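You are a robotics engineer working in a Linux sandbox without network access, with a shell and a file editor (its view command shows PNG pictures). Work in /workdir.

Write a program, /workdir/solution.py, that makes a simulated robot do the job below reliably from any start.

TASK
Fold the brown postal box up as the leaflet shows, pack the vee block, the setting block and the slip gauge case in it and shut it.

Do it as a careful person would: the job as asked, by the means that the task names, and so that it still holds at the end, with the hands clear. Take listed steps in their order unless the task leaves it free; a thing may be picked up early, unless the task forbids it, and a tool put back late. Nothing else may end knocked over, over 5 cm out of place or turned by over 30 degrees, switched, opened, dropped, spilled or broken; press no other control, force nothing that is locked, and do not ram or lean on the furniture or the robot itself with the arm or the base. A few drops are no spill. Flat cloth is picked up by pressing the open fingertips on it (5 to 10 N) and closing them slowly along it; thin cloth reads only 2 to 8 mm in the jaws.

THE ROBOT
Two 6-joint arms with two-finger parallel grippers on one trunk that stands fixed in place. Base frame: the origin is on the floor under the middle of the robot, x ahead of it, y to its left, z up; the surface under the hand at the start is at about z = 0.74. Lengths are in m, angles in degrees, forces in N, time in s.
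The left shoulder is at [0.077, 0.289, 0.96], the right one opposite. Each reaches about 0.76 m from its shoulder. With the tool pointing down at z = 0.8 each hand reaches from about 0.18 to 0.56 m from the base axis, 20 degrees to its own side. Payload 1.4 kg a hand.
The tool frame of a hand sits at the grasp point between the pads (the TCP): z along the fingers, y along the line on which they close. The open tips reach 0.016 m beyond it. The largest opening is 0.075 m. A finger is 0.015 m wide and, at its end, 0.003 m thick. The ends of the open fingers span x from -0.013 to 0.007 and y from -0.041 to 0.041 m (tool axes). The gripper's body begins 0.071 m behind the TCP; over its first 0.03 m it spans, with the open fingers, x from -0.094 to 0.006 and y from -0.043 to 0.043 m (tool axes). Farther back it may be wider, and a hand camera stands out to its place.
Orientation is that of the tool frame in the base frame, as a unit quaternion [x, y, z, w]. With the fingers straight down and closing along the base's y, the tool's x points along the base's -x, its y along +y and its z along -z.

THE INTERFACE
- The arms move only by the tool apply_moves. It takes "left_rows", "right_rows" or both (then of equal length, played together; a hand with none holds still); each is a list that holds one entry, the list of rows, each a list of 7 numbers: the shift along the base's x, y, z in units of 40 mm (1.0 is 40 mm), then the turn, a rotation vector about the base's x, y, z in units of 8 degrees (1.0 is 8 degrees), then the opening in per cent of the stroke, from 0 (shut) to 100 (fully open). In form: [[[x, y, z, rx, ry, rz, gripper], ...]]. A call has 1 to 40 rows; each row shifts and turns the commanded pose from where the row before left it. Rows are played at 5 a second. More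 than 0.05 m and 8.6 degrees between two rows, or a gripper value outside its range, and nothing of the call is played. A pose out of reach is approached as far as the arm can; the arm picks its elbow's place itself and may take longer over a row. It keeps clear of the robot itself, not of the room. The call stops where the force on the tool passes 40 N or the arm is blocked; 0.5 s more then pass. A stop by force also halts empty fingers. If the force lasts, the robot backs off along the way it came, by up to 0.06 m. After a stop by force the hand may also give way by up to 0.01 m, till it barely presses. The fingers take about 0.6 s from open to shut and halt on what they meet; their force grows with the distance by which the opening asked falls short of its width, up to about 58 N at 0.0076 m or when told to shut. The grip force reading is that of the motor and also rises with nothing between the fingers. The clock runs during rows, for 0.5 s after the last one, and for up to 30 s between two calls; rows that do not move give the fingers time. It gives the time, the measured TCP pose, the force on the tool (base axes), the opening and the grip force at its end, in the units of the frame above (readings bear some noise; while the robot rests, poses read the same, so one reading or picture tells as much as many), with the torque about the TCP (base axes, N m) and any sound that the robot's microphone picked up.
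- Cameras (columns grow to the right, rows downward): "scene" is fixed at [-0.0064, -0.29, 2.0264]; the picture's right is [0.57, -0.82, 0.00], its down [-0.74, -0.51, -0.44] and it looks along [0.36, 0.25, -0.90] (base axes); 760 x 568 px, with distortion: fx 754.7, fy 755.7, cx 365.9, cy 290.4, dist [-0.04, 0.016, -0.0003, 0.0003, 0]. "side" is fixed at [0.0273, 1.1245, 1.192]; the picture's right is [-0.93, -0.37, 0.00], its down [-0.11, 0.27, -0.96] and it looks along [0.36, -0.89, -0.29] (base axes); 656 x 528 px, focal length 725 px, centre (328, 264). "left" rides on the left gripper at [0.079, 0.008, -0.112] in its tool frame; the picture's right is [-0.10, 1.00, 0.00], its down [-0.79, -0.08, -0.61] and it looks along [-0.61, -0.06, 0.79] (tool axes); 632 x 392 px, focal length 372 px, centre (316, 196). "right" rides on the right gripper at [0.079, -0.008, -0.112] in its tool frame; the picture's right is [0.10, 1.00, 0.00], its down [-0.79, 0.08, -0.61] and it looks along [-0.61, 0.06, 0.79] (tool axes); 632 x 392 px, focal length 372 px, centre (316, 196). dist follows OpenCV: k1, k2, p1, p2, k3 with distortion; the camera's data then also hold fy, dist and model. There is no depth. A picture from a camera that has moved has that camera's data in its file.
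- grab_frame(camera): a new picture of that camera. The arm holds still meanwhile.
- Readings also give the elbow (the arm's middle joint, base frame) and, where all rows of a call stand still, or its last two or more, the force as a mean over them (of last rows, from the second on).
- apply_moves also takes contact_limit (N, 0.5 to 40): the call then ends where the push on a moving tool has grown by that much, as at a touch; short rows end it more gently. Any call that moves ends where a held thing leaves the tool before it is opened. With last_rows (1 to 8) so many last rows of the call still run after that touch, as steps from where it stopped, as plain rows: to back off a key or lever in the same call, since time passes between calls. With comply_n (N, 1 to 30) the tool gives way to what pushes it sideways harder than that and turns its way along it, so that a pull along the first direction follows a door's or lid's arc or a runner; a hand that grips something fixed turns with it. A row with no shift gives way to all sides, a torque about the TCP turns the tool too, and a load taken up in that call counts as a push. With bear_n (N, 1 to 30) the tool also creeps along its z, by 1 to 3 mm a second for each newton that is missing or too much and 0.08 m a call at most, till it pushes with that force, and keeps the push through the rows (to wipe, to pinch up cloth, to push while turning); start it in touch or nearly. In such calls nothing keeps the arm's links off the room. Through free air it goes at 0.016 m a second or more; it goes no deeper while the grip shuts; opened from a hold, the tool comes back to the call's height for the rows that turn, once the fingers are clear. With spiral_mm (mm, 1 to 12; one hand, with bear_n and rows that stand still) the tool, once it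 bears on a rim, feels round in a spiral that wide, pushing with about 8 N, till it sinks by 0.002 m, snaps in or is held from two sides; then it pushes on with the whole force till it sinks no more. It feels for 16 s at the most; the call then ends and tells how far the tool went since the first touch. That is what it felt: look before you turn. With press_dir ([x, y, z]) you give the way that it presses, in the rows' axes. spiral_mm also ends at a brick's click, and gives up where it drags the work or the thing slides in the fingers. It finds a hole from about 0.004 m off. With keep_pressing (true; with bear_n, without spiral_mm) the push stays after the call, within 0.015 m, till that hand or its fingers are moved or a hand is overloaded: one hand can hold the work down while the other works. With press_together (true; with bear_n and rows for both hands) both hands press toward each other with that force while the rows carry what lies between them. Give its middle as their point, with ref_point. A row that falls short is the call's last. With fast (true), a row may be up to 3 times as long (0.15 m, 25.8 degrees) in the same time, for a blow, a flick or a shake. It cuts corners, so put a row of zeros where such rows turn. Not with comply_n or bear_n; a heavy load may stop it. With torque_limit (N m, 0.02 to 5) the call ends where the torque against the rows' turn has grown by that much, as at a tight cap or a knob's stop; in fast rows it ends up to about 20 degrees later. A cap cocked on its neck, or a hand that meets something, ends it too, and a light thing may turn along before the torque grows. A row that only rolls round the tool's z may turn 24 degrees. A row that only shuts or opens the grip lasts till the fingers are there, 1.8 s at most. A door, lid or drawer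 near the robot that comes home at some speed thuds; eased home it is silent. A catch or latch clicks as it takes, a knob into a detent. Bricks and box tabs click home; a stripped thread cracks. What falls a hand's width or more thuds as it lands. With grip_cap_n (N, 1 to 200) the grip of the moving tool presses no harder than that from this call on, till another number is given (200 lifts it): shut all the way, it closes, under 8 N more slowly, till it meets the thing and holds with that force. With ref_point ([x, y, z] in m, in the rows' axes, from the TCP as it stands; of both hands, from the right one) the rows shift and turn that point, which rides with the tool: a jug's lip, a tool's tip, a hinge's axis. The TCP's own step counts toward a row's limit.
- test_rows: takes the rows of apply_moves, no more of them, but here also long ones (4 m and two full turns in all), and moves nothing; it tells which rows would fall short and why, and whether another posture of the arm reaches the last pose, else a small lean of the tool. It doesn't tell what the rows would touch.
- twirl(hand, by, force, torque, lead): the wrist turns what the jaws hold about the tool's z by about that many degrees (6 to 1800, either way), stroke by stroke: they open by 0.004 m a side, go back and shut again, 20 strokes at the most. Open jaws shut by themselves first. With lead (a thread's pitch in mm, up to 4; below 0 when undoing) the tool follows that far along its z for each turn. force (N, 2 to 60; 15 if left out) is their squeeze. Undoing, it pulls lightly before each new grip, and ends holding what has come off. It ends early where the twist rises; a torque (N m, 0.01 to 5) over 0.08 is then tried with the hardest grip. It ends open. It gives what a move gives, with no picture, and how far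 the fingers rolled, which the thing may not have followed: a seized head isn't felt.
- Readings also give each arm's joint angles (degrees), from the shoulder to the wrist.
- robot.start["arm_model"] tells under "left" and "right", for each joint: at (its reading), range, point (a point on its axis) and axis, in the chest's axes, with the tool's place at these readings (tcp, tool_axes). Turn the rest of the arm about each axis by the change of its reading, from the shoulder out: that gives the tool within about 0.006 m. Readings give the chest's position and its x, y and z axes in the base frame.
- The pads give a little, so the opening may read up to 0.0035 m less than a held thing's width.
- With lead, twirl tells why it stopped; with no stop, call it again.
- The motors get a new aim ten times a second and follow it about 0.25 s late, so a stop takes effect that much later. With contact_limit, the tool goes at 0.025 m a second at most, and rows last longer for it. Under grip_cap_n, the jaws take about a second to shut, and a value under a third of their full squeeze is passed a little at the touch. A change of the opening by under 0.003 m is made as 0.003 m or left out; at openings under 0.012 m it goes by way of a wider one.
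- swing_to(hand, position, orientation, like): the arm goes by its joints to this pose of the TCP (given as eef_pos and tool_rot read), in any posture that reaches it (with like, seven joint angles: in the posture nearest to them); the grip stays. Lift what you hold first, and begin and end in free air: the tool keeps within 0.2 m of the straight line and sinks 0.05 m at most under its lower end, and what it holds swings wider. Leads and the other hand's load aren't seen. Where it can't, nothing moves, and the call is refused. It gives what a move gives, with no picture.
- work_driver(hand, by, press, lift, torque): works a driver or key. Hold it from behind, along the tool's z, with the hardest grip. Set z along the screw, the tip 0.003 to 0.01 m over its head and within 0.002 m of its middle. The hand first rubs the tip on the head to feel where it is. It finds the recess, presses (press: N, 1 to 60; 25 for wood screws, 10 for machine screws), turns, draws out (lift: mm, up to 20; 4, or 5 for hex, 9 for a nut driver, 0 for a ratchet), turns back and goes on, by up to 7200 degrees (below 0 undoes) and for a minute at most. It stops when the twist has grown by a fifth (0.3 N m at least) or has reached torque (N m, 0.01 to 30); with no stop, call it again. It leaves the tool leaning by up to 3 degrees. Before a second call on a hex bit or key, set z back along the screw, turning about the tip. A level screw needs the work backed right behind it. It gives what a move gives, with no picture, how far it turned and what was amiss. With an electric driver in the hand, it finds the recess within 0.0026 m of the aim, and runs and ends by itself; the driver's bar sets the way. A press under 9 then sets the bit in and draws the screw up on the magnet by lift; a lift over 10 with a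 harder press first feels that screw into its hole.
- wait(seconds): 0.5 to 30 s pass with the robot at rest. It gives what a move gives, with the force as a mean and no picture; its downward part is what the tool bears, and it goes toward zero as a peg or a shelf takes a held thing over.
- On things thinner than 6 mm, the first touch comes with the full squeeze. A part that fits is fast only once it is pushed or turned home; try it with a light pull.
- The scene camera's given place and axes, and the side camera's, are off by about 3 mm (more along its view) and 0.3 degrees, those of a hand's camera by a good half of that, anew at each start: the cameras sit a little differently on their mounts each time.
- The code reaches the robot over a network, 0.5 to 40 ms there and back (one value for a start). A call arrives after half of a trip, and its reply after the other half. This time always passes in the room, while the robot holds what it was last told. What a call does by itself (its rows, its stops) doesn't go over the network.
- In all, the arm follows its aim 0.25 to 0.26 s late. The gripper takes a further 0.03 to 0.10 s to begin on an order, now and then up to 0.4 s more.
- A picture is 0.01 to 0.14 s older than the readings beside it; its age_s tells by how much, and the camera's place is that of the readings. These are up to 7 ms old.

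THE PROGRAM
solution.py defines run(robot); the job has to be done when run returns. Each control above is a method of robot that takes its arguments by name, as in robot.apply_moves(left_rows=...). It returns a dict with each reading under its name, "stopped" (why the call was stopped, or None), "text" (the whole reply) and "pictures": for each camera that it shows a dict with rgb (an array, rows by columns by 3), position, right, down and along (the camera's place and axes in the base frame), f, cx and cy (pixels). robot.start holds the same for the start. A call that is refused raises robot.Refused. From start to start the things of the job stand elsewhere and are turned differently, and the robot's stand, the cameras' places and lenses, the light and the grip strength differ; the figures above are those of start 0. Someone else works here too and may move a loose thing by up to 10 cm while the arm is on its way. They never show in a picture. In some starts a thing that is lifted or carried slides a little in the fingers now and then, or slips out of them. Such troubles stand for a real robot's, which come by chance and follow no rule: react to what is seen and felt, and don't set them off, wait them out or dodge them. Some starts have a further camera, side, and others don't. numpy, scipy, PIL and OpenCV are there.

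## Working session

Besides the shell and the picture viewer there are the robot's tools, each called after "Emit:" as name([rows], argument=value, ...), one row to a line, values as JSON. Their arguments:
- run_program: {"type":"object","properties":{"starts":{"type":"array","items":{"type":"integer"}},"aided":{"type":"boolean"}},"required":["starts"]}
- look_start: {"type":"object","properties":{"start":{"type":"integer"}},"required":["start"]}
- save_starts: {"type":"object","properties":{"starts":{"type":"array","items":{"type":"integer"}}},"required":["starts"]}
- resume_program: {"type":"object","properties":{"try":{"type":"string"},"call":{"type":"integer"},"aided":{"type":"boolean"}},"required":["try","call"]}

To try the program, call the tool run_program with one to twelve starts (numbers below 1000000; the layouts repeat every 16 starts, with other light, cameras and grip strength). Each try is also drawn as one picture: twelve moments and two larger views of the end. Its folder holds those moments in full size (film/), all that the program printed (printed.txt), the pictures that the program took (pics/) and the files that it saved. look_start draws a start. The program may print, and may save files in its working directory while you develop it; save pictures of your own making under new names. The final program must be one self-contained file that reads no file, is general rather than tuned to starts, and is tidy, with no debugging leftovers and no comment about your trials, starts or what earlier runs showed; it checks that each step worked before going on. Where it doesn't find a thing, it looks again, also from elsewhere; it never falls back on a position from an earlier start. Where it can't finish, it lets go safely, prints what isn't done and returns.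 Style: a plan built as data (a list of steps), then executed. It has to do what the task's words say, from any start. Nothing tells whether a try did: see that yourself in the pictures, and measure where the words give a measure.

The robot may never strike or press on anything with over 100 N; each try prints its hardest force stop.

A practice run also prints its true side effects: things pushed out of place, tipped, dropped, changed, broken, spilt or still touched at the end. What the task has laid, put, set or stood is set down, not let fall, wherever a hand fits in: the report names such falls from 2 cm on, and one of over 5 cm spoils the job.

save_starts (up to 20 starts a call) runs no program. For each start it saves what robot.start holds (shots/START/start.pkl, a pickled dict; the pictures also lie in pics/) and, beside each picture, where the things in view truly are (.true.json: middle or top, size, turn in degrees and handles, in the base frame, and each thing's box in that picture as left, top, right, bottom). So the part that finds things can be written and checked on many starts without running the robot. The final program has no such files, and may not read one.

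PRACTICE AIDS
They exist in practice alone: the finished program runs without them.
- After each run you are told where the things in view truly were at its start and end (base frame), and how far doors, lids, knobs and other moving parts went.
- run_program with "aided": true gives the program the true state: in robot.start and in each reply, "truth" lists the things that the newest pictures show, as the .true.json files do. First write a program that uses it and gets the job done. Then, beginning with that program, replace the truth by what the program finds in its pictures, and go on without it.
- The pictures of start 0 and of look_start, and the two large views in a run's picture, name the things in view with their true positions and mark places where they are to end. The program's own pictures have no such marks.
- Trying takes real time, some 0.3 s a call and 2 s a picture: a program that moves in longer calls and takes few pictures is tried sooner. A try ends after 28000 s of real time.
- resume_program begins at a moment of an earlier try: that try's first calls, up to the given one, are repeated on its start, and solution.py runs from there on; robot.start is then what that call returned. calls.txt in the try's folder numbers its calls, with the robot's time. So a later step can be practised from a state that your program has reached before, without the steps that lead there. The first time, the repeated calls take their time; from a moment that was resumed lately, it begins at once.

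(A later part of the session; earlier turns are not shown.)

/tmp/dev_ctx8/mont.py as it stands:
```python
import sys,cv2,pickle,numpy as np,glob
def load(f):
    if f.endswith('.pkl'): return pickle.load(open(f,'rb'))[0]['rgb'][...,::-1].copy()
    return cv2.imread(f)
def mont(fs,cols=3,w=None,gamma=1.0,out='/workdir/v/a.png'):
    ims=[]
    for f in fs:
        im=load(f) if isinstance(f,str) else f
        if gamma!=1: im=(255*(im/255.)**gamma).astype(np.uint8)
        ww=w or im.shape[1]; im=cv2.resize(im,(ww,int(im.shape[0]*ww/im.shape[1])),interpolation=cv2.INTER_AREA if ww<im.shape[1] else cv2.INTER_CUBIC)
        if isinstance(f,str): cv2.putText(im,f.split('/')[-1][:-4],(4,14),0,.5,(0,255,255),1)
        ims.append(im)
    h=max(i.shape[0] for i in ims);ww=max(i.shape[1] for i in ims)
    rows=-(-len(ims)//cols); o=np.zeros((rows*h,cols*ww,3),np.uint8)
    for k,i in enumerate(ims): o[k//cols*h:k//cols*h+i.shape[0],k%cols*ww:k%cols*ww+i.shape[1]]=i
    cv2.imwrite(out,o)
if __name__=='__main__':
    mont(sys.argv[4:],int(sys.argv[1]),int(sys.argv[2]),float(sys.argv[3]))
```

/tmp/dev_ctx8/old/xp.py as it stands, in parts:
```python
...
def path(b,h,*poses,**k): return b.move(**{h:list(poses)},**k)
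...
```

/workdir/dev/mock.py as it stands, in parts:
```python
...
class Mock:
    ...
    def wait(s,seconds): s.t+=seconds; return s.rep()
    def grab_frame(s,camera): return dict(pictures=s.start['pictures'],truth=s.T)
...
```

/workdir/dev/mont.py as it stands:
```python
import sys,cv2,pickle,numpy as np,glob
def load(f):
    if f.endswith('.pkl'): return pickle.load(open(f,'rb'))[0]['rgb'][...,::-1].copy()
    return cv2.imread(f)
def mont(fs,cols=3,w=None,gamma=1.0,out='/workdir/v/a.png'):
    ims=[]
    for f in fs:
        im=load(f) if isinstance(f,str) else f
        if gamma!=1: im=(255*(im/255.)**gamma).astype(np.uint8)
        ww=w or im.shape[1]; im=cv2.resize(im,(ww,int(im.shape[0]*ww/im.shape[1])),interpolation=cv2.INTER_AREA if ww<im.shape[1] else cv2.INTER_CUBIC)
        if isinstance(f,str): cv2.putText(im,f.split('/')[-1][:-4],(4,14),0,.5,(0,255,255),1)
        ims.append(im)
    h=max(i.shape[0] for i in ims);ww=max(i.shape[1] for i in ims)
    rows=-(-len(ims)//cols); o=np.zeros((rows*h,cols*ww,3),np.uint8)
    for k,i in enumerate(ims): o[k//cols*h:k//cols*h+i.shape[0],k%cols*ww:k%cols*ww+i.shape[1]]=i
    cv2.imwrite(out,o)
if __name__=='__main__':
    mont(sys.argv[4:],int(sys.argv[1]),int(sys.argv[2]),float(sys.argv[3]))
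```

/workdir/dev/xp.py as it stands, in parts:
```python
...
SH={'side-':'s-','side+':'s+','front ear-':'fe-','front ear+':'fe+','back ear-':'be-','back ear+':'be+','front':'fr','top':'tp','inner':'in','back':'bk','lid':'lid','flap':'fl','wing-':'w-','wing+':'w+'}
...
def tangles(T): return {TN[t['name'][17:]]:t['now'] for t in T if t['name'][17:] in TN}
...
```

Emit:
run_program(starts=[20001,20018,20036,20053,20070,20087,20105,20123])

```text
start 20001: the program ran to its end; ended at 1136 s after 512 calls; force stops 1, the hardest at 40 N; side effects: none; picture: runs/188_start20001/film.png
truly, at the start (base frame, m): brown postal box middle [0.343, 0.082, 0.741], turned 138.0 degrees; vee block middle [0.474, 0.008, 0.752], turned 50.0 degrees; brown postal box inside top [0.342, 0.08, 0.743], turned 138.0 degrees; setting block middle [0.447, -0.17, 0.75], turned 129.0 degrees; slip gauge case middle [0.571, -0.044, 0.751], turned 41.0 degrees; brown postal box front wall middle [0.403, 0.149, 0.741], turned to -0.0 degrees (shut 90.0, open 0.0); brown postal box wall top middle [0.418, 0.166, 0.741], turned to 0.0 degrees (shut 90.0, open 0.0); brown postal box right front ear middle [0.329, 0.217, 0.741], turned to 0.0 degrees (shut 90.0, open 0.0); brown postal box inner wall middle [0.433, 0.182, 0.741], turned to 0.0 degrees (shut 90.0, open 0.0); brown postal box left lid wing middle [0.291, -0.112, 0.741], turned to 0.0 degrees (shut 90.0, open 0.0); brown postal box right side middle [0.268, 0.149, 0.741], turned to 0.0 degrees (shut 90.0, open 0.0); brown postal box left back ear middle [0.358, -0.052, 0.741], turned to 0.0 degrees (shut 90.0, open 0.0); brown postal box left front ear middle [0.479, 0.083, 0.741], turned to 0.0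 degrees (shut 90.0, open 0.0); brown postal box left side middle [0.418, 0.014, 0.741], turned to 0.0 degrees (shut 90.0, open 0.0); brown postal box back wall middle [0.282, 0.014, 0.741], turned to -0.0 degrees (shut 90.0, open 0.0); brown postal box right back ear middle [0.208, 0.082, 0.741], turned to 0.0 degrees (shut 90.0, open 0.0)
truly, at the end (base frame, m): brown postal box middle [0.392, 0.077, 0.741], turned -12.0 degrees; vee block middle [0.424, 0.045, 0.755], turned -11.0 degrees; brown postal box inside top [0.392, 0.079, 0.743], turned -12.0 degrees; setting block middle [0.357, 0.054, 0.753], turned 167.0 degrees; slip gauge case middle [0.408, 0.112, 0.754], turned -8.0 degrees; brown postal box left back ear middle [0.348, 0.157, 0.759], turned to 89.4 degrees (shut 90.0, open 0.0); box leaflet middle [0.606, 0.417, 0.873], turned -43.0 degrees; brown postal box back wall middle [0.407, 0.148, 0.761], turned to 86.9 degrees (shut 90.0, open 0.0); brown postal box left lid wing middle [0.318, 0.098, 0.762], turned to 94.6 degrees (shut 90.0, open 0.0); brown postal box left side middle [0.313, 0.094, 0.761], turned to 92.0 degrees (shut 90.0, open 0.0); brown postal box right back ear middle [0.464, 0.132, 0.76], turned to 89.3 degrees (shut 90.0, open 0.0); brown postal box lid middle [0.393, 0.084, 0.777], turned to 95.5 degrees (shut 90.0, open 0.0); brown postal box wall top middle [0.377, 0.01, 0.779], turned to 92.0 degrees (shut 90.0, open 0.0); brown postal box front wall middle [0.376, 0.007, 0.761], turned to 89.2 degrees (shut 90.0, open 0.0); brown postal box left front ear middle [0.321, 0.023, 0.759], turned to 89.5 degrees (shut 90.0, open 0.0); brown postal box inner wall middle [0.378, 0.014, 0.76], turned to 87.0 degrees (shut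 90.0, open 0.0)
truly, parts that move: brown postal box front wall turns from 90 (shut) to 0 (open) degrees: -0 at the start, -0 to 90.7 on the way, 89.2 at the end; brown postal box wall top turns from 90 (shut) to 0 (open) degrees: 0 at the start, 0 to 98.1 on the way, 92 at the end; brown postal box right front ear turns from 90 (shut) to 0 (open) degrees: 0 at the start, -63.3 to 93.1 on the way, 89.5 at the end; brown postal box inner wall turns from 90 (shut) to 0 (open) degrees: 0 at the start, 0 to 111.9 on the way, 87 at the end; brown postal box left lid wing turns from 90 (shut) to 0 (open) degrees: 0 at the start, 0 to 143.2 on the way, 94.6 at the end; brown postal box right side turns from 90 (shut) to 0 (open) degrees: 0 at the start, 0 to 156.2 on the way, 90.6 at the end; brown postal box left back ear turns from 90 (shut) to 0 (open) degrees: 0 at the start, -60.5 to 89.4 on the way, 89.4 at the end; brown postal box left front ear turns from 90 (shut) to 0 (open) degrees: 0 at the start, -58.4 to 93 on the way, 89.5 at the end
turn the wing- in: stopped in row 7 (right hand): the force on the tool passed its limit at 40 N (the readings are from after the stop); the commanded pose is now the measured one

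start 20018: the program ran to its end; ended at 1241 s after 566 calls; force stops 1, the hardest at 40 N; side effects: none; picture: runs/188_start20018/film.png
truly, at the start (base frame, m): brown postal box middle [0.536, 0.079, 0.741], turned 134.0 degrees; vee block middle [0.641, -0.195, 0.752], turned 4.0 degrees; brown postal box inside top [0.535, 0.078, 0.743], turned 134.0 degrees; setting block middle [0.576, -0.114, 0.75], turned 121.0 degrees; slip gauge case middle [0.718, -0.002, 0.751], turned 96.0 degrees; brown postal box right back ear middle [0.402, 0.088, 0.741], turned to 0.0 degrees (shut 90.0, open 0.0); brown postal box right lid wing middle [0.345, 0.019, 0.741], turned to 0.0 degrees (shut 90.0, open 0.0); brown postal box right side middle [0.466, 0.151, 0.741], turned to 0.0 degrees (shut 90.0, open 0.0); brown postal box back wall middle [0.471, 0.015, 0.741], turned to -0.0 degrees (shut 90.0, open 0.0); brown postal box lid middle [0.41, -0.044, 0.741], turned to -0.0 degrees (shut 90.0, open 0.0); brown postal box lid flap middle [0.352, -0.101, 0.741], turned to -0.0 degrees (shut 90.0, open 0.0); brown postal box right front ear middle [0.532, 0.215, 0.741], turned to -0.0 degrees (shut 90.0, open 0.0); brown postal box left lid wing middle [0.472, -0.111, 0.741], turned to 0.0 degrees (shut 90.0, open 0.0); brown postal box front wall middle [0.601, 0.142, 0.741], turned to -0.0 degrees (shut 90.0, open 0.0); brown postal box left back ear middle [0.542, -0.056, 0.741], turned to 0.0 degrees (shut 90.0, open 0.0); brown postal box wall top middle [0.617, 0.158, 0.741], turned to -0.0 degrees (shut 90.0, open 0.0)
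truly, at the end (base frame, m): brown postal box middle [0.4, 0.067, 0.741], turned -13.0 degrees; vee block middle [0.43, 0.034, 0.755], turned -11.0 degrees; brown postal box inside top [0.4, 0.069, 0.743], turned -13.0 degrees; setting block middle [0.362, 0.051, 0.753], turned 169.0 degrees; slip gauge case middle [0.408, 0.11, 0.754], turned -10.0 degrees; brown postal box left back ear middle [0.358, 0.147, 0.759], turned to 89.4 degrees (shut 90.0, open 0.0); brown postal box back wall middle [0.416, 0.138, 0.761], turned to 86.9 degrees (shut 90.0, open 0.0); brown postal box left lid wing middle [0.326, 0.09, 0.762], turned to 90.6 degrees (shut 90.0, open 0.0); brown postal box left side middle [0.321, 0.086, 0.761], turned to 92.0 degrees (shut 90.0, open 0.0); brown postal box wall top middle [0.385, 0.001, 0.779], turned to 91.1 degrees (shut 90.0, open 0.0); brown postal box front wall middle [0.384, -0.003, 0.761], turned to 89.2 degrees (shut 90.0, open 0.0); brown postal box right back ear middle [0.473, 0.121, 0.76], turned to 89.3 degrees (shut 90.0, open 0.0); brown postal box lid middle [0.402, 0.074, 0.776], turned to 95.9 degrees (shut 90.0, open 0.0); brown postal box left front ear middle [0.329, 0.014, 0.759], turned to 89.5 degrees (shut 90.0, open 0.0); brown postal box inner wall middle [0.385, 0.004, 0.761], turned to 87.8 degrees (shut 90.0, open 0.0); brown postal box lid flap middle [0.386, 0.009, 0.758], turned to 83.4 degrees (shut 90.0, open 0.0)
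truly, parts that move: brown postal box right back ear turns from 90 (shut) to 0 (open) degrees: 0 at the start, -26.4 to 89.3 on the way, 89.3 at the end; brown postal box right lid wing turns from 90 (shut) to 0 (open) degrees: 0 at the start, 0 to 145.2 on the way, 94.1 at the end; brown postal box right side turns from 90 (shut) to 0 (open) degrees: 0 at the start, 0 to 147 on the way, 90.1 at the end; brown postal box back wall turns from 90 (shut) to 0 (open) degrees: -0 at the start, -0.2 to 90.7 on the way, 86.9 at the end; brown postal box lid turns from 90 (shut) to 0 (open) degrees: -0 at the start, -0.9 to 95.9 on the way, 95.9 at the end; brown postal box lid flap turns from 90 (shut) to 0 (open) degrees: -0 at the start, -1.4 to 108.3 on the way, 83.4 at the end; brown postal box right front ear turns from 90 (shut) to 0 (open) degrees: -0 at the start, -24.6 to 92.5 on the way, 89.5 at the end; brown postal box left lid wing turns from 90 (shut) to 0 (open) degrees: 0 at the start, -0.1 to 131.9 on the way, 90.6 at the end
haul the side+ up: stopped in row 4 (right hand): the force on the tool passed its limit at 40 N (the readings are from after the stop); the commanded pose is now the measured one

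start 20036: the program ran to its end; ended at 1189 s after 532 calls; force stops 0; side effects: none; picture: runs/188_start20036/film.png
truly, at the start (base frame, m): brown postal box middle [0.377, 0.148, 0.741], turned -55.0 degrees; vee block middle [0.652, -0.135, 0.752], turned -51.0 degrees; brown postal box inside top [0.378, 0.149, 0.743], turned -55.0 degrees; setting block middle [0.594, -0.062, 0.75], turned -152.0 degrees; slip gauge case middle [0.717, -0.023, 0.751], turned 67.0 degrees; brown postal box left side middle [0.319, 0.23, 0.741], turned to 0.0 degrees (shut 90.0, open 0.0); brown postal box left back ear middle [0.393, 0.282, 0.741], turned to 0.0 degrees (shut 90.0, open 0.0); brown postal box back wall middle [0.451, 0.2, 0.741], turned to -0.0 degrees (shut 90.0, open 0.0); brown postal box left front ear middle [0.244, 0.177, 0.741], turned to 0.0 degrees (shut 90.0, open 0.0); brown postal box front wall middle [0.303, 0.096, 0.741], turned to -0.0 degrees (shut 90.0, open 0.0); brown postal box left lid wing middle [0.471, 0.326, 0.741], turned to 0.0 degrees (shut 90.0, open 0.0); brown postal box lid middle [0.521, 0.25, 0.741], turned to 0.0 degrees (shut 90.0, open 0.0); brown postal box wall top middle [0.284, 0.083, 0.741], turned to 0.0 degrees (shut 90.0, open 0.0); brown postal box right side middle [0.435, 0.066, 0.741], turned to 0.0 degrees (shut 90.0, open 0.0); brown postal box right back ear middle [0.508, 0.118, 0.741], turned to 0.0 degrees (shut 90.0, open 0.0); brown postal box inner wall middle [0.266, 0.07, 0.741], turned to 0.0 degrees (shut 90.0, open 0.0)
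truly, at the end (base frame, m): brown postal box middle [0.46, 0.066, 0.741], turned -14.0 degrees; vee block middle [0.493, 0.033, 0.755], turned -103.0 degrees; brown postal box inside top [0.46, 0.068, 0.743], turned -14.0 degrees; setting block middle [0.42, 0.047, 0.753], turned 167.0 degrees; slip gauge case middle [0.466, 0.104, 0.754], turned -12.0 degrees; brown postal box left back ear middle [0.418, 0.147, 0.759], turned to 89.4 degrees (shut 90.0, open 0.0); brown postal box back wall middle [0.477, 0.137, 0.761], turned to 86.8 degrees (shut 90.0, open 0.0); brown postal box left lid wing middle [0.386, 0.089, 0.763], turned to 90.9 degrees (shut 90.0, open 0.0); brown postal box left side middle [0.381, 0.085, 0.761], turned to 91.9 degrees (shut 90.0, open 0.0); brown postal box wall top middle [0.443, 0.0, 0.779], turned to 89.8 degrees (shut 90.0, open 0.0); brown postal box left front ear middle [0.388, 0.013, 0.759], turned to 89.5 degrees (shut 90.0, open 0.0); brown postal box lid middle [0.461, 0.073, 0.777], turned to 94.9 degrees (shut 90.0, open 0.0); brown postal box front wall middle [0.443, -0.004, 0.761], turned to 89.2 degrees (shut 90.0, open 0.0); brown postal box inner wall middle [0.444, 0.003, 0.761], turned to 89.1 degrees (shut 90.0, open 0.0); brown postal box right back ear middle [0.534, 0.119, 0.76], turned to 89.2 degrees (shut 90.0, open 0.0); brown postal box lid flap middle [0.445, 0.008, 0.761], turned to 84.4 degrees (shut 90.0, open 0.0)
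truly, parts that move: brown postal box left side turns from 90 (shut) to 0 (open) degrees: 0 at the start, 0 to 147 on the way, 91.9 at the end; brown postal box left back ear turns from 90 (shut) to 0 (open) degrees: 0 at the start, -33 to 90.1 on the way, 89.4 at the end; brown postal box back wall turns from 90 (shut) to 0 (open) degrees: -0 at the start, -0.2 to 90.7 on the way, 86.8 at the end; brown postal box left front ear turns from 90 (shut) to 0 (open) degrees: 0 at the start, -35.4 to 107.2 on the way, 89.5 at the end; brown postal box front wall turns from 90 (shut) to 0 (open) degrees: -0 at the start, -0 to 90.8 on the way, 89.2 at the end; brown postal box left lid wing turns from 90 (shut) to 0 (open) degrees: 0 at the start, 0 to 135.9 on the way, 90.9 at the end; brown postal box lid turns from 90 (shut) to 0 (open) degrees: 0 at the start, -1.8 to 94.9 on the way, 94.9 at the end; brown postal box wall top turns from 90 (shut) to 0 (open) degrees: 0 at the start, 0 to 97.7 on the way, 89.8 at the end
roll the inner wall over: the inner wall did not come down
roll the inner wall over: the inner wall did not come down
roll the inner wall over: the inner wall did not come down

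start 20053: the program ran to its end; ended at 1403 s after 630 calls; force stops 1, the hardest at 40 N; side effects: none; picture: runs/188_start20053/film.png
truly, at the start (base frame, m): brown postal box middle [0.327, 0.159, 0.741], turned 156.0 degrees; vee block middle [0.552, 0.074, 0.752], turned 115.0 degrees; brown postal box inside top [0.326, 0.157, 0.743], turned 156.0 degrees; setting block middle [0.387, -0.158, 0.75], turned -143.0 degrees; slip gauge case middle [0.68, 0.029, 0.751], turned -40.0 degrees; brown postal box lid flap middle [0.223, -0.076, 0.741], turned to 0.0 degrees (shut 90.0, open 0.0); brown postal box lid middle [0.255, -0.002, 0.741], turned to -0.0 degrees (shut 90.0, open 0.0); brown postal box left lid wing middle [0.338, -0.041, 0.741], turned to 0.0 degrees (shut 90.0, open 0.0); brown postal box right lid wing middle [0.171, 0.033, 0.741], turned to 0.0 degrees (shut 90.0, open 0.0); brown postal box back wall middle [0.29, 0.076, 0.741], turned to -0.0 degrees (shut 90.0, open 0.0); brown postal box left back ear middle [0.382, 0.036, 0.741], turned to 0.0 degrees (shut 90.0, open 0.0); brown postal box right side middle [0.235, 0.2, 0.741], turned to 0.0 degrees (shut 90.0, open 0.0); brown postal box front wall middle [0.364, 0.242, 0.741], turned to -0.0 degrees (shut 90.0, open 0.0); brown postal box right front ear middle [0.272, 0.284, 0.741], turned to 0.0 degrees (shut 90.0, open 0.0); brown postal box wall top middle [0.373, 0.262, 0.741], turned to -0.0 degrees (shut 90.0, open 0.0); brown postal box left side middle [0.419, 0.118, 0.741], turned to 0.0 degrees (shut 90.0, open 0.0)
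truly, at the end (base frame, m): brown postal box middle [0.4, 0.071, 0.741], turned -13.0 degrees; vee block middle [0.43, 0.037, 0.755], turned 78.0 degrees; brown postal box inside top [0.401, 0.073, 0.743], turned -13.0 degrees; setting block middle [0.366, 0.052, 0.753], turned 167.0 degrees; slip gauge case middle [0.411, 0.107, 0.754], turned -13.0 degrees; box leaflet middle [0.566, 0.438, 0.873], turned -69.0 degrees; brown postal box left back ear middle [0.358, 0.151, 0.759], turned to 89.4 degrees (shut 90.0, open 0.0); brown postal box back wall middle [0.417, 0.142, 0.761], turned to 86.7 degrees (shut 90.0, open 0.0); brown postal box left lid wing middle [0.327, 0.093, 0.764], turned to 94.8 degrees (shut 90.0, open 0.0); brown postal box left side middle [0.321, 0.09, 0.761], turned to 92.0 degrees (shut 90.0, open 0.0); brown postal box wall top middle [0.384, 0.005, 0.779], turned to 91.3 degrees (shut 90.0, open 0.0); brown postal box lid middle [0.402, 0.078, 0.779], turned to 94.0 degrees (shut 90.0, open 0.0); brown postal box front wall middle [0.384, 0.001, 0.761], turned to 89.2 degrees (shut 90.0, open 0.0); brown postal box left front ear middle [0.329, 0.018, 0.759], turned to 89.5 degrees (shut 90.0, open 0.0); brown postal box inner wall middle [0.385, 0.008, 0.761], turned to 87.6 degrees (shut 90.0, open 0.0); brown postal box lid flap middle [0.386, 0.013, 0.763], turned to 85.3 degrees (shut 90.0, open 0.0)
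truly, parts that move: brown postal box lid flap turns from 90 (shut) to 0 (open) degrees: 0 at the start, -1.4 to 111.1 on the way, 85.3 at the end; brown postal box lid turns from 90 (shut) to 0 (open) degrees: -0 at the start, -0.5 to 94 on the way, 94 at the end; brown postal box left lid wing turns from 90 (shut) to 0 (open) degrees: 0 at the start, 0 to 145.1 on the way, 94.8 at the end; brown postal box right lid wing turns from 90 (shut) to 0 (open) degrees: 0 at the start, 0 to 148.5 on the way, 95.1 at the end; brown postal box back wall turns from 90 (shut) to 0 (open) degrees: -0 at the start, -0.1 to 90.7 on the way, 86.7 at the end; brown postal box left back ear turns from 90 (shut) to 0 (open) degrees: 0 at the start, -51.2 to 89.4 on the way, 89.4 at the end; brown postal box right side turns from 90 (shut) to 0 (open) degrees: 0 at the start, -0.1 to 152.2 on the way, 91.5 at the end; brown postal box front wall turns from 90 (shut) to 0 (open) degrees: -0 at the start, -0 to 90.7 on the way, 89.2 at the end
roll the inner wall over: the inner wall did not come down
roll the inner wall over: the inner wall did not come down
roll the inner wall over: the inner wall did not come down
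roll the inner wall over: the inner wall did not come down
roll the inner wall over: the inner wall did not come down
turn the wing- in: stopped in row 7 (right hand): the force on the tool passed its limit at 40 N (the readings are from after the stop); the commanded pose is now the measured one

start 20070: the program ran to its end; ended at 1185 s after 539 calls; force stops 0; side effects: none; picture: runs/188_start20070/film.png
truly, at the start (base frame, m): brown postal box middle [0.359, 0.158, 0.741], turned -47.0 degrees; vee block middle [0.534, 0.017, 0.752], turned -32.0 degrees; brown postal box inside top [0.36, 0.159, 0.743], turned -47.0 degrees; setting block middle [0.544, -0.197, 0.75], turned 86.0 degrees; slip gauge case middle [0.636, 0.139, 0.751], turned 136.0 degrees; brown postal box left side middle [0.29, 0.232, 0.741], turned to 0.0 degrees (shut 90.0, open 0.0); brown postal box left back ear middle [0.357, 0.293, 0.741], turned to 0.0 degrees (shut 90.0, open 0.0); brown postal box back wall middle [0.425, 0.22, 0.741], turned to -0.0 degrees (shut 90.0, open 0.0); brown postal box left front ear middle [0.223, 0.169, 0.741], turned to 0.0 degrees (shut 90.0, open 0.0); brown postal box front wall middle [0.292, 0.096, 0.741], turned to -0.0 degrees (shut 90.0, open 0.0); brown postal box right front ear middle [0.36, 0.022, 0.741], turned to 0.0 degrees (shut 90.0, open 0.0); brown postal box inner wall middle [0.26, 0.066, 0.741], turned to 0.0 degrees (shut 90.0, open 0.0); brown postal box wall top middle [0.276, 0.081, 0.741], turned to 0.0 degrees (shut 90.0, open 0.0); brown postal box right side middle [0.427, 0.084, 0.741], turned to 0.0 degrees (shut 90.0, open 0.0); brown postal box left lid wing middle [0.428, 0.346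, 0.741], turned to 0.0 degrees (shut 90.0, open 0.0); brown postal box lid middle [0.488, 0.278, 0.741], turned to 0.0 degrees (shut 90.0, open 0.0)
truly, at the end (base frame, m): brown postal box middle [0.395, 0.087, 0.741], turned -14.0 degrees; vee block middle [0.426, 0.049, 0.755], turned -103.0 degrees; brown postal box inside top [0.396, 0.088, 0.743], turned -14.0 degrees; setting block middle [0.36, 0.069, 0.753], turned -14.0 degrees; slip gauge case middle [0.397, 0.13, 0.754], turned 166.0 degrees; brown postal box left back ear middle [0.354, 0.167, 0.759], turned to 89.4 degrees (shut 90.0, open 0.0); box leaflet middle [0.583, 0.497, 0.873], turned -49.0 degrees; brown postal box back wall middle [0.413, 0.157, 0.761], turned to 86.7 degrees (shut 90.0, open 0.0); brown postal box left lid wing middle [0.322, 0.109, 0.764], turned to 92.6 degrees (shut 90.0, open 0.0); brown postal box left side middle [0.317, 0.106, 0.761], turned to 92.0 degrees (shut 90.0, open 0.0); brown postal box lid middle [0.397, 0.093, 0.779], turned to 93.9 degrees (shut 90.0, open 0.0); brown postal box right back ear middle [0.469, 0.139, 0.76], turned to 89.3 degrees (shut 90.0, open 0.0); brown postal box wall top middle [0.379, 0.02, 0.779], turned to 91.8 degrees (shut 90.0, open 0.0); brown postal box front wall middle [0.378, 0.017, 0.761], turned to 89.2 degrees (shut 90.0, open 0.0); brown postal box left front ear middle [0.323, 0.034, 0.759], turned to 89.5 degrees (shut 90.0, open 0.0); brown postal box inner wall middle [0.38, 0.024, 0.76], turned to 87.1 degrees (shut 90.0, open 0.0)
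truly, parts that move: brown postal box left side turns from 90 (shut) to 0 (open) degrees: 0 at the start, 0 to 147.5 on the way, 92 at the end; brown postal box left back ear turns from 90 (shut) to 0 (open) degrees: 0 at the start, -29.2 to 90 on the way, 89.4 at the end; brown postal box back wall turns from 90 (shut) to 0 (open) degrees: -0 at the start, -0.1 to 90.7 on the way, 86.7 at the end; brown postal box left front ear turns from 90 (shut) to 0 (open) degrees: 0 at the start, -35.3 to 92.8 on the way, 89.5 at the end; brown postal box front wall turns from 90 (shut) to 0 (open) degrees: -0 at the start, -0.1 to 90.7 on the way, 89.2 at the end; brown postal box right front ear turns from 90 (shut) to 0 (open) degrees: 0 at the start, -38.8 to 91.5 on the way, 89.5 at the end; brown postal box inner wall turns from 90 (shut) to 0 (open) degrees: 0 at the start, 0 to 113 on the way, 87.1 at the end; brown postal box wall top turns from 90 (shut) to 0 (open) degrees: 0 at the start, 0 to 98 on the way, 91.8 at the end

start 20087: the program ran to its end; ended at 1156 s after 527 calls; force stops 0; side effects: none; picture: runs/188_start20087/film.png
truly, at the start (base frame, m): brown postal box middle [0.376, 0.185, 0.741], turned -56.0 degrees; vee block middle [0.565, -0.147, 0.752], turned -65.0 degrees; brown postal box inside top [0.377, 0.186, 0.743], turned -56.0 degrees; setting block middle [0.505, -0.09, 0.75], turned 25.0 degrees; slip gauge case middle [0.554, 0.016, 0.751], turned 26.0 degrees; brown postal box front wall middle [0.301, 0.134, 0.741], turned to -0.0 degrees (shut 90.0, open 0.0); brown postal box wall top middle [0.282, 0.121, 0.741], turned to 0.0 degrees (shut 90.0, open 0.0); brown postal box inner wall middle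 [0.264, 0.109, 0.741], turned to 0.0 degrees (shut 90.0, open 0.0); brown postal box left front ear middle [0.243, 0.216, 0.741], turned to 0.0 degrees (shut 90.0, open 0.0); brown postal box right front ear middle [0.356, 0.05, 0.741], turned to 0.0 degrees (shut 90.0, open 0.0); brown postal box left side middle [0.319, 0.268, 0.741], turned to 0.0 degrees (shut 90.0, open 0.0); brown postal box right side middle [0.432, 0.102, 0.741], turned to 0.0 degrees (shut 90.0, open 0.0); brown postal box back wall middle [0.451, 0.236, 0.741], turned to -0.0 degrees (shut 90.0, open 0.0); brown postal box left back ear middle [0.394, 0.318, 0.741], turned to 0.0 degrees (shut 90.0, open 0.0); brown postal box right back ear middle [0.507, 0.153, 0.741], turned to 0.0 degrees (shut 90.0, open 0.0); brown postal box lid middle [0.521, 0.284, 0.741], turned to 0.0 degrees (shut 90.0, open 0.0)
truly, at the end (base frame, m): brown postal box middle [0.436, 0.066, 0.741], turned -14.0 degrees; vee block middle [0.464, 0.029, 0.755], turned -103.0 degrees; brown postal box inside top [0.437, 0.067, 0.743], turned -14.0 degrees; setting block middle [0.401, 0.043, 0.753], turned -13.0 degrees; slip gauge case middle [0.444, 0.102, 0.754], turned -13.0 degrees; brown postal box left back ear middle [0.395, 0.146, 0.759], turned to 89.4 degrees (shut 90.0, open 0.0); brown postal box back wall middle [0.453, 0.136, 0.761], turned to 86.9 degrees (shut 90.0, open 0.0); brown postal box left lid wing middle [0.362, 0.089, 0.762], turned to 89.0 degrees (shut 90.0, open 0.0); brown postal box left side middle [0.358, 0.085, 0.761], turned to 92.0 degrees (shut 90.0, open 0.0); brown postal box wall top middle [0.42, -0.001, 0.779], turned to 93.1 degrees (shut 90.0, open 0.0); brown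 postal box left front ear middle [0.364, 0.013, 0.759], turned to 89.5 degrees (shut 90.0, open 0.0); brown postal box front wall middle [0.419, -0.004, 0.761], turned to 89.2 degrees (shut 90.0, open 0.0); brown postal box lid middle [0.438, 0.072, 0.776], turned to 95.9 degrees (shut 90.0, open 0.0); brown postal box inner wall middle [0.421, 0.003, 0.76], turned to 85.9 degrees (shut 90.0, open 0.0); brown postal box right back ear middle [0.51, 0.118, 0.76], turned to 89.3 degrees (shut 90.0, open 0.0); brown postal box lid flap middle [0.422, 0.007, 0.758], turned to 83.4 degrees (shut 90.0, open 0.0)
truly, parts that move: brown postal box front wall turns from 90 (shut) to 0 (open) degrees: -0 at the start, -0.1 to 90.7 on the way, 89.2 at the end; brown postal box wall top turns from 90 (shut) to 0 (open) degrees: 0 at the start, 0 to 98.2 on the way, 93.1 at the end; brown postal box inner wall turns from 90 (shut) to 0 (open) degrees: 0 at the start, 0 to 112 on the way, 85.9 at the end; brown postal box left front ear turns from 90 (shut) to 0 (open) degrees: 0 at the start, -59.5 to 90.3 on the way, 89.5 at the end; brown postal box right front ear turns from 90 (shut) to 0 (open) degrees: 0 at the start, -38.5 to 95.7 on the way, 89.5 at the end; brown postal box left side turns from 90 (shut) to 0 (open) degrees: 0 at the start, 0 to 155.3 on the way, 92 at the end; brown postal box right side turns from 90 (shut) to 0 (open) degrees: 0 at the start, 0 to 149.7 on the way, 90.2 at the end; brown postal box back wall turns from 90 (shut) to 0 (open) degrees: -0 at the start, -0 to 90.7 on the way, 86.9 at the end

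start 20105: the program ran to its end; ended at 1167 s after 531 calls; force stops 0; side effects: none; picture: runs/188_start20105/film.png
truly, at the start (base frame, m): brown postal box middle [0.35, 0.055, 0.741], turned -30.0 degrees; vee block middle [0.491, -0.073, 0.752], turned 108.0 degrees; brown postal box inside top [0.351, 0.057, 0.743], turned -30.0 degrees; setting block middle [0.622, -0.153, 0.75], turned 74.0 degrees; slip gauge case middle [0.582, -0.021, 0.751], turned 125.0 degrees; brown postal box inner wall middle [0.282, -0.061, 0.741], turned to -0.0 degrees (shut 90.0, open 0.0); brown postal box wall top middle [0.293, -0.042, 0.741], turned to -0.0 degrees (shut 90.0, open 0.0); brown postal box right front ear middle [0.39, -0.074, 0.741], turned to 0.0 degrees (shut 90.0, open 0.0); brown postal box front wall middle [0.304, -0.023, 0.741], turned to -0.0 degrees (shut 90.0, open 0.0); brown postal box left side middle [0.263, 0.106, 0.741], turned to 0.0 degrees (shut 90.0, open 0.0); brown postal box left front ear middle [0.217, 0.027, 0.741], turned to -0.0 degrees (shut 90.0, open 0.0); brown postal box left back ear middle [0.308, 0.184, 0.741], turned to 0.0 degrees (shut 90.0, open 0.0); brown postal box right side middle [0.437, 0.005, 0.741], turned to 0.0 degrees (shut 90.0, open 0.0); brown postal box back wall middle [0.395, 0.134, 0.741], turned to -0.0 degrees (shut 90.0, open 0.0); brown postal box left lid wing middle [0.361, 0.256, 0.741], turned to 0.0 degrees (shut 90.0, open 0.0); brown postal box lid middle [0.439, 0.208, 0.741], turned to -0.0 degrees (shut 90.0, open 0.0)
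truly, at the end (base frame, m): brown postal box middle [0.397, 0.129, 0.741], turned -11.0 degrees; vee block middle [0.429, 0.097, 0.755], turned 78.0 degrees; brown postal box inside top [0.397, 0.131, 0.743], turned -11.0 degrees; setting block middle [0.362, 0.106, 0.753], turned -12.0 degrees; slip gauge case middle [0.396, 0.174, 0.754], turned 169.0 degrees; brown postal box left back ear middle [0.352, 0.208, 0.759], turned to 89.4 degrees (shut 90.0, open 0.0); brown postal box back wall middle [0.41, 0.201, 0.761], turned to 86.8 degrees (shut 90.0, open 0.0); brown postal box left lid wing middle [0.323, 0.148, 0.764], turned to 94.3 degrees (shut 90.0, open 0.0); brown postal box left side middle [0.317, 0.144, 0.761], turned to 92.0 degrees (shut 90.0, open 0.0); brown postal box lid middle [0.398, 0.136, 0.778], turned to 94.5 degrees (shut 90.0, open 0.0); brown postal box right back ear middle [0.468, 0.185, 0.76], turned to 89.2 degrees (shut 90.0, open 0.0); brown postal box right lid wing middle [0.472, 0.12, 0.764], turned to 93.6 degrees (shut 90.0, open 0.0); brown postal box left front ear middle [0.327, 0.073, 0.759], turned to 89.5 degrees (shut 90.0, open 0.0); brown postal box right side middle [0.477, 0.114, 0.761], turned to 90.1 degrees (shut 90.0, open 0.0); brown postal box wall top middle [0.384, 0.062, 0.779], turned to 89.7 degrees (shut 90.0, open 0.0); brown postal box lid flap middle [0.385, 0.07, 0.762], turned to 84.8 degrees (shut 90.0, open 0.0)
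truly, parts that move: brown postal box inner wall turns from 90 (shut) to 0 (open) degrees: -0 at the start, -0 to 111.5 on the way, 89.2 at the end; brown postal box wall top turns from 90 (shut) to 0 (open) degrees: -0 at the start, -0 to 97.6 on the way, 89.7 at the end; brown postal box right front ear turns from 90 (shut) to 0 (open) degrees: 0 at the start, -37.8 to 90 on the way, 89.5 at the end; brown postal box front wall turns from 90 (shut) to 0 (open) degrees: -0 at the start, -0.1 to 90.7 on the way, 89.2 at the end; brown postal box left side turns from 90 (shut) to 0 (open) degrees: 0 at the start, 0 to 146.8 on the way, 92 at the end; brown postal box left front ear turns from 90 (shut) to 0 (open) degrees: -0 at the start, -38.9 to 90 on the way, 89.5 at the end; brown postal box left back ear turns from 90 (shut) to 0 (open) degrees: 0 at the start, -30.8 to 89.4 on the way, 89.4 at the end; brown postal box right side turns from 90 (shut) to 0 (open) degrees: 0 at the start, -0.7 to 151.1 on the way, 90.1 at the end
pack the setting block: the setting block is not in the fingers

start 20123: the program ran to its end; ended at 1098 s after 516 calls; force stops 0; side effects: none; picture: runs/188_start20123/film.png
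truly, at the start (base frame, m): brown postal box middle [0.358, 0.062, 0.741], turned -75.0 degrees; vee block middle [0.449, -0.068, 0.752], turned 95.0 degrees; brown postal box inside top [0.36, 0.063, 0.743], turned -75.0 degrees; setting block middle [0.509, -0.147, 0.75], turned 166.0 degrees; slip gauge case middle [0.603, -0.093, 0.751], turned 35.0 degrees; brown postal box left side middle [0.332, 0.159, 0.741], turned to 0.0 degrees (shut 90.0, open 0.0); brown postal box left front ear middle [0.244, 0.135, 0.741], turned to 0.0 degrees (shut 90.0, open 0.0); brown postal box front wall middle [0.271, 0.038, 0.741], turned to -0.0 degrees (shut 90.0, open 0.0); brown postal box wall top middle [0.249, 0.033, 0.741], turned to 0.0 degrees (shut 90.0, open 0.0); brown postal box left back ear middle [0.419, 0.182, 0.741], turned to 0.0 degrees (shut 90.0, open 0.0); brown postal box inner wall middle [0.228, 0.027, 0.741], turned to 0.0 degrees (shut 90.0, open 0.0); brown postal box back wall middle [0.446, 0.086, 0.741], turned to -0.0 degrees (shut 90.0, open 0.0); brown postal box right side middle [0.385, -0.035, 0.741], turned to 0.0 degrees (shut 90.0, open 0.0); brown postal box right front ear middle [0.296, -0.059, 0.741], turned to 0.0 degrees (shut 90.0, open 0.0); brown postal box left lid wing middle [0.507, 0.197, 0.741], turned to 0.0 degrees (shut 90.0, open 0.0); brown postal box right back ear middle [0.471, -0.011, 0.741], turned to 0.0 degrees (shut 90.0, open 0.0)
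truly, at the end (base frame, m): brown postal box middle [0.4, 0.072, 0.741], turned -13.0 degrees; vee block middle [0.438, 0.041, 0.755], turned 78.0 degrees; brown postal box inside top [0.401, 0.073, 0.743], turned -13.0 degrees; setting block middle [0.367, 0.053, 0.753], turned 167.0 degrees; slip gauge case middle [0.413, 0.107, 0.754], turned -12.0 degrees; brown postal box left back ear middle [0.358, 0.152, 0.759], turned to 89.4 degrees (shut 90.0, open 0.0); brown postal box back wall middle [0.416, 0.143, 0.761], turned to 86.9 degrees (shut 90.0, open 0.0); brown postal box left lid wing middle [0.326, 0.094, 0.762], turned to 89.4 degrees (shut 90.0, open 0.0); brown postal box left side middle [0.322, 0.09, 0.761], turned to 92.0 degrees (shut 90.0, open 0.0); brown postal box wall top middle [0.385, 0.005, 0.779], turned to 92.2 degrees (shut 90.0, open 0.0); brown postal box right back ear middle [0.474, 0.125, 0.76], turned to 89.3 degrees (shut 90.0, open 0.0); brown postal box lid middle [0.402, 0.079, 0.776], turned to 95.9 degrees (shut 90.0, open 0.0); brown postal box front wall middle [0.385, 0.002, 0.761], turned to 89.2 degrees (shut 90.0, open 0.0); brown postal box left front ear middle [0.329, 0.018, 0.759], turned to 89.5 degrees (shut 90.0, open 0.0); brown postal box inner wall middle [0.386, 0.009, 0.76], turned to 86.8 degrees (shut 90.0, open 0.0); brown postal box lid flap middle [0.387, 0.013, 0.758], turned to 83.4 degrees (shut 90.0, open 0.0)
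truly, parts that move: brown postal box left side turns from 90 (shut) to 0 (open) degrees: 0 at the start, 0 to 148.1 on the way, 92 at the end; brown postal box left front ear turns from 90 (shut) to 0 (open) degrees: 0 at the start, -39.6 to 90 on the way, 89.5 at the end; brown postal box front wall turns from 90 (shut) to 0 (open) degrees: -0 at the start, -0.1 to 90.7 on the way, 89.2 at the end; brown postal box wall top turns from 90 (shut) to 0 (open) degrees: 0 at the start, 0 to 98 on the way, 92.2 at the end; brown postal box left back ear turns from 90 (shut) to 0 (open) degrees: 0 at the start, -35.9 to 89.4 on the way, 89.4 at the end; brown postal box inner wall turns from 90 (shut) to 0 (open) degrees: 0 at the start, 0 to 112.5 on the way, 86.8 at the end; brown postal box back wall turns from 90 (shut) to 0 (open) degrees: -0 at the start, -0.2 to 90.7 on the way, 86.9 at the end; brown postal box right side turns from 90 (shut) to 0 (open) degrees: 0 at the start, 0 to 148.5 on the way, 90.7 at the end
```

```bash
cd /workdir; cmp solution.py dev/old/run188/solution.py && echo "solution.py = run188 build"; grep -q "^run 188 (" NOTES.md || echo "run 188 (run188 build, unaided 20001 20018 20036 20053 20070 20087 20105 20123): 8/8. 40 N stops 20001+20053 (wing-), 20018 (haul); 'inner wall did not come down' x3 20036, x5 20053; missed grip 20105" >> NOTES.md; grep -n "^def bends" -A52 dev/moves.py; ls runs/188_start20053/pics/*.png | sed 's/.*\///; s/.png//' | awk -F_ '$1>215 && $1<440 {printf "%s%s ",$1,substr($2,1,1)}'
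```

```text
solution.py = run188 build
216:def bends(angles):
217-    """Stand the front up and bend its top over onto the ears."""
218-    def stage(creases, push):
219-        bent = 0, angles['top'], angles['inner']
220-        return *np.maximum(creases, bent), 25 - sum(bent) / 16, 1, None, push[0] * max(1 - sum(bent) / 60, 0.25), push[1]
221-    return strokes(angles, [stage(*both) for both in (
222-        ((70, 8, 5), (2, 0)), ((90, 16, 12), (5, 1)), ((90, 32, 19), (5, 3)), ((90, 45, 27), (2, 5.5)), ((88, 80, 20), (-1.5, 9)),
223-        ((88, 90, 25), (-2, 14)), ((88, 90, 25), (-2, 14)), ((80, 75, 10), (0, 2)))], (16, 8),
224-        lambda at, _: [at(60, 57, 2, above=-20), at(60, 57, 2, above=-20).but(back=40)])
225-
226-
227-def tucks(angles):
228-    """Catch the front between the fingers and stand it up, roll the inner wall down over the ears, and rock the shut
229-    fingers so that they drive its tabs into the slots."""
230-    rest, first = angles['top'] + angles['inner'], max(angles['front'] + 8, 64)
231-
232-    def stage(front, curl, out, lean, slack, inward, extra=0):
233-        strain = max(curl - rest, 8)
234-        top, dip = min(54 + 0.7 * strain, 90), rad(front + rest + strain - 180)
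235-        spring = 6 * min(strain / 70, 1) * (math.cos(dip) + 0.3 * math.sin(dip))
236-        return front, top, rest + strain - top, out, lean, slack, inward, spring + extra
237-
238-    def ending(at, R):
239-        first, low, rocked = (pose((0, -68.2 - lean / 8, 9), Rx(-lean) @ R, 0, squeeze=45) for lean in (6, -1, 21))
240-        rock = [rocked.but(push=-12 * UP, pace=0.5, pause=2), rocked.but(push=-6 * UP),
241-                rocked.but(push=-3 * UP, pause=1, squeeze=3), low.but(pause=1, squeeze=3)]
242-        return [first.but(12, push=-2.5 * UP, pace=0.4, squeeze=16), first.but(push=-2.5 * UP, pause=4, squeeze=16, note='doubled'),
243-                first.but(push=-2 * UP, pause=2), low.but(push=2 * UP, pause=4), low.but(pause=2, squeeze=3), low.but(pause=3), *rock,
244-                low.but(pause=3, note='pinched'), *rock, low.but(30, pause=2), low.but(30, back=58)]
245-    return strokes(angles, [
246-        stage(first, 180 - first, 27, 1, 16, 0.5), stage(first, 180 - first, 27, 1, 1, 2), stage(77, 118, 22, 0.7, 0, 3),
247-        stage(87, 122, 21, 0.35, 0, 3), stage(89, 135, 22, 0.15, 1, 1), stage(90, 146, 25, 0.1, 2, -1),
248-        stage(90, 154, 27, 0, 3.5, -1, 1)], (36, 30, 24), ending)
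249-
250-
251-def steers(angles, handles, frames, down):
252-    """Pinch the box by a standing side or ear and take it through frames, bearing down on it."""
253-    def way(name, along, slant, camera, steep):
254-        place = (18, along) if 'side' in name else (24, 5 * np.sign(HINGES[name][0][0] * HINGES[name][1][0]))
255-        upright = {**angles, name: 93 if angles[name] > 74 else angles[name] + steep}
256-
257-        def at(opening, **how):
258-            return pinch(name, upright, *place, slant, camera, opening, squeeze=45 if down else 30, **how)
259-        wide, last = at(35 + 1.2 * steep), at(30, pause=1).within(frames[-1])
260-        return 0.1 * abs(slant) + 0.1 * steep, [
261-            wide.but(back=45), wide, at(0, pause=2, note='pinched'), *[at(0).within(frame)._replace(push=-down * UP) for frame in frames],
262-            at(0, pause=1).within(frames[-1]), last, last.but(back=45)]
263-    return variants(way, name=handles, along=(-35, 0, 35), slant=range(-45, 46, 15), camera=(-1, 1), steep=(5, 20, 32))
264-
265-
266-def squares(side, angles):
267-    return steers(angles, [side], [(np.eye(3), np.zeros(3))], 0)
268-
218s 219l 220r 221s 223l 227s 228l 229r 233l 240s 241l 242r 246l 253s 254l 255r 256s 258l 262s 263l 264r 268r 275s 276l 277r 281l 292s 293l 294r 296r 300s 301l 302r 306r 314s 315l 316r 318l 322s 323l 324r 326l 330s 331l 332r 336r 345s 346l 347r 351r 362s 363l 364r 368r 377s 378l 379r 383r 393s 394l 395r 396s 398l 402s 403l 404r 408r 417s 418l 419r 423r 433s 434l 435r 439r 
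```

```bash
cd /workdir && grep -n "^def strokes" -A24 dev/moves.py; P=runs/188_start20053/pics; python3 dev/mont.py 4 400 0.7 $P/351_right.png $P/368_right.png $P/383_right.png $P/408_right.png $P/423_right.png $P/439_right.png $(ls $P/4[4-9]*_right.png | sed -n '2p;4p')
```

```text
196:def strokes(angles, stages, leanings, ending):
197-    """Lead the inner wall with one finger, while the other keeps outside the front, through stages of (front, top, inner,
198-    the first's distance from the crease, share of the lean, the other's distance from the front, force inwards, force down)."""
199-    now = np.array([angles[name] for name in wall(0, 0, 0)])
200-
201-    def way(tilt, camera, leaning):
202-        upright = Ry(tilt) @ hand_axes(-UP, (camera, 0, 0))
203-
204-        def at(front, top, inner, out=stages[0][3], lean=1, slack=None, inward=0, down=0, above=-2, **how):
205-            tip, R = on_panel('inner', wall(front, top, inner), out, 0, above)[0], Rx(lean * leaning) @ upright
206-            foot, axes = on_panel('front', {'front': front}, 0, 0, -1.5)
207-            opening = 50 if slack is None else (tip - foot) @ axes[:, 2] / abs(R[:, 1] @ axes[:, 2]) + slack
208-            return pose(tip, R, opening, np.sign(R[1, 1]), push=np.array([0, inward, -down]), pace=0.5 if down < 8 else 0.22,
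209-                        pause=1, squeeze=16, **how)
210-        first = at(*now, note='settle', above=-18)
211-        return 0.3 * abs(tilt) + 0.3 * (leanings[0] - leaning), [
212-            first.but(back=40), first, at(*(now + stages[0][:3]) / 2), *[at(*stage) for stage in stages], *ending(at, upright)]
213-    return variants(way, tilt=(-24, -12, 0, 12, 24), camera=(-1, 1), leaning=leanings)
214-
215-
216-def bends(angles):
217-    """Stand the front up and bend its top over onto the ears."""
218-    def stage(creases, push):
219-        bent = 0, angles['top'], angles['inner']
220-        return *np.maximum(creases, bent), 25 - sum(bent) / 16, 1, None, push[0] * max(1 - sum(bent) / 60, 0.25), push[1]
```

View /workdir/v/a.png

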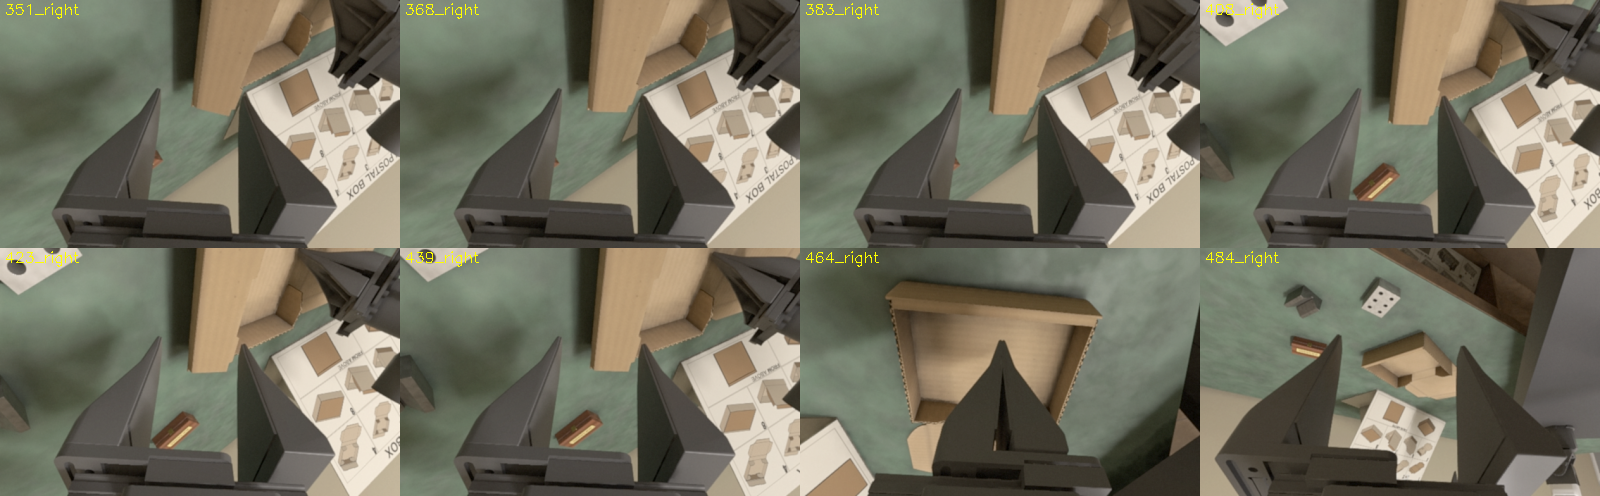

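```bash
cd /workdir && sed -n 344,361p runs/188_start20053/calls.txt | awk '{printf "%s:%s%s ", $1,$2,substr($4,1,1)}'; echo; awk '$1>200 && $1<380 {d=$2-p; if (d>9) printf "%s(+%.0f) ",$1,d} {p=$2}' runs/188_start20036/calls.txt; cat > solution.py <<'E'
import sys; sys.path[:0]=['/workdir/dev','/workdir']
from xp import *
def run(robot):
    T={}
    for c in ('scene','left','right'):
        for t in robot.grab_frame(camera=c)['truth']: T[t['name']]=t
    r=robot.wait(seconds=.5)
    print({SH[k]:v for k,v in tangles(T.values()).items()},r['right_gripper_width'],r['right_eef_pos'],r['right_ft_force'])
E
```

```text
344:789.9g 345:792.4a 346:793.3a 347:794.3a 348:802.8a 349:803.6a 350:805.9a 351:809.1a 352:812.4a 353:815.0a 354:815.0g 355:815.1g 356:815.1g 357:820.9g 358:824.4a 359:824.4g 360:829.1a 361:832.3a 
235(+9) 276(+16) 
```

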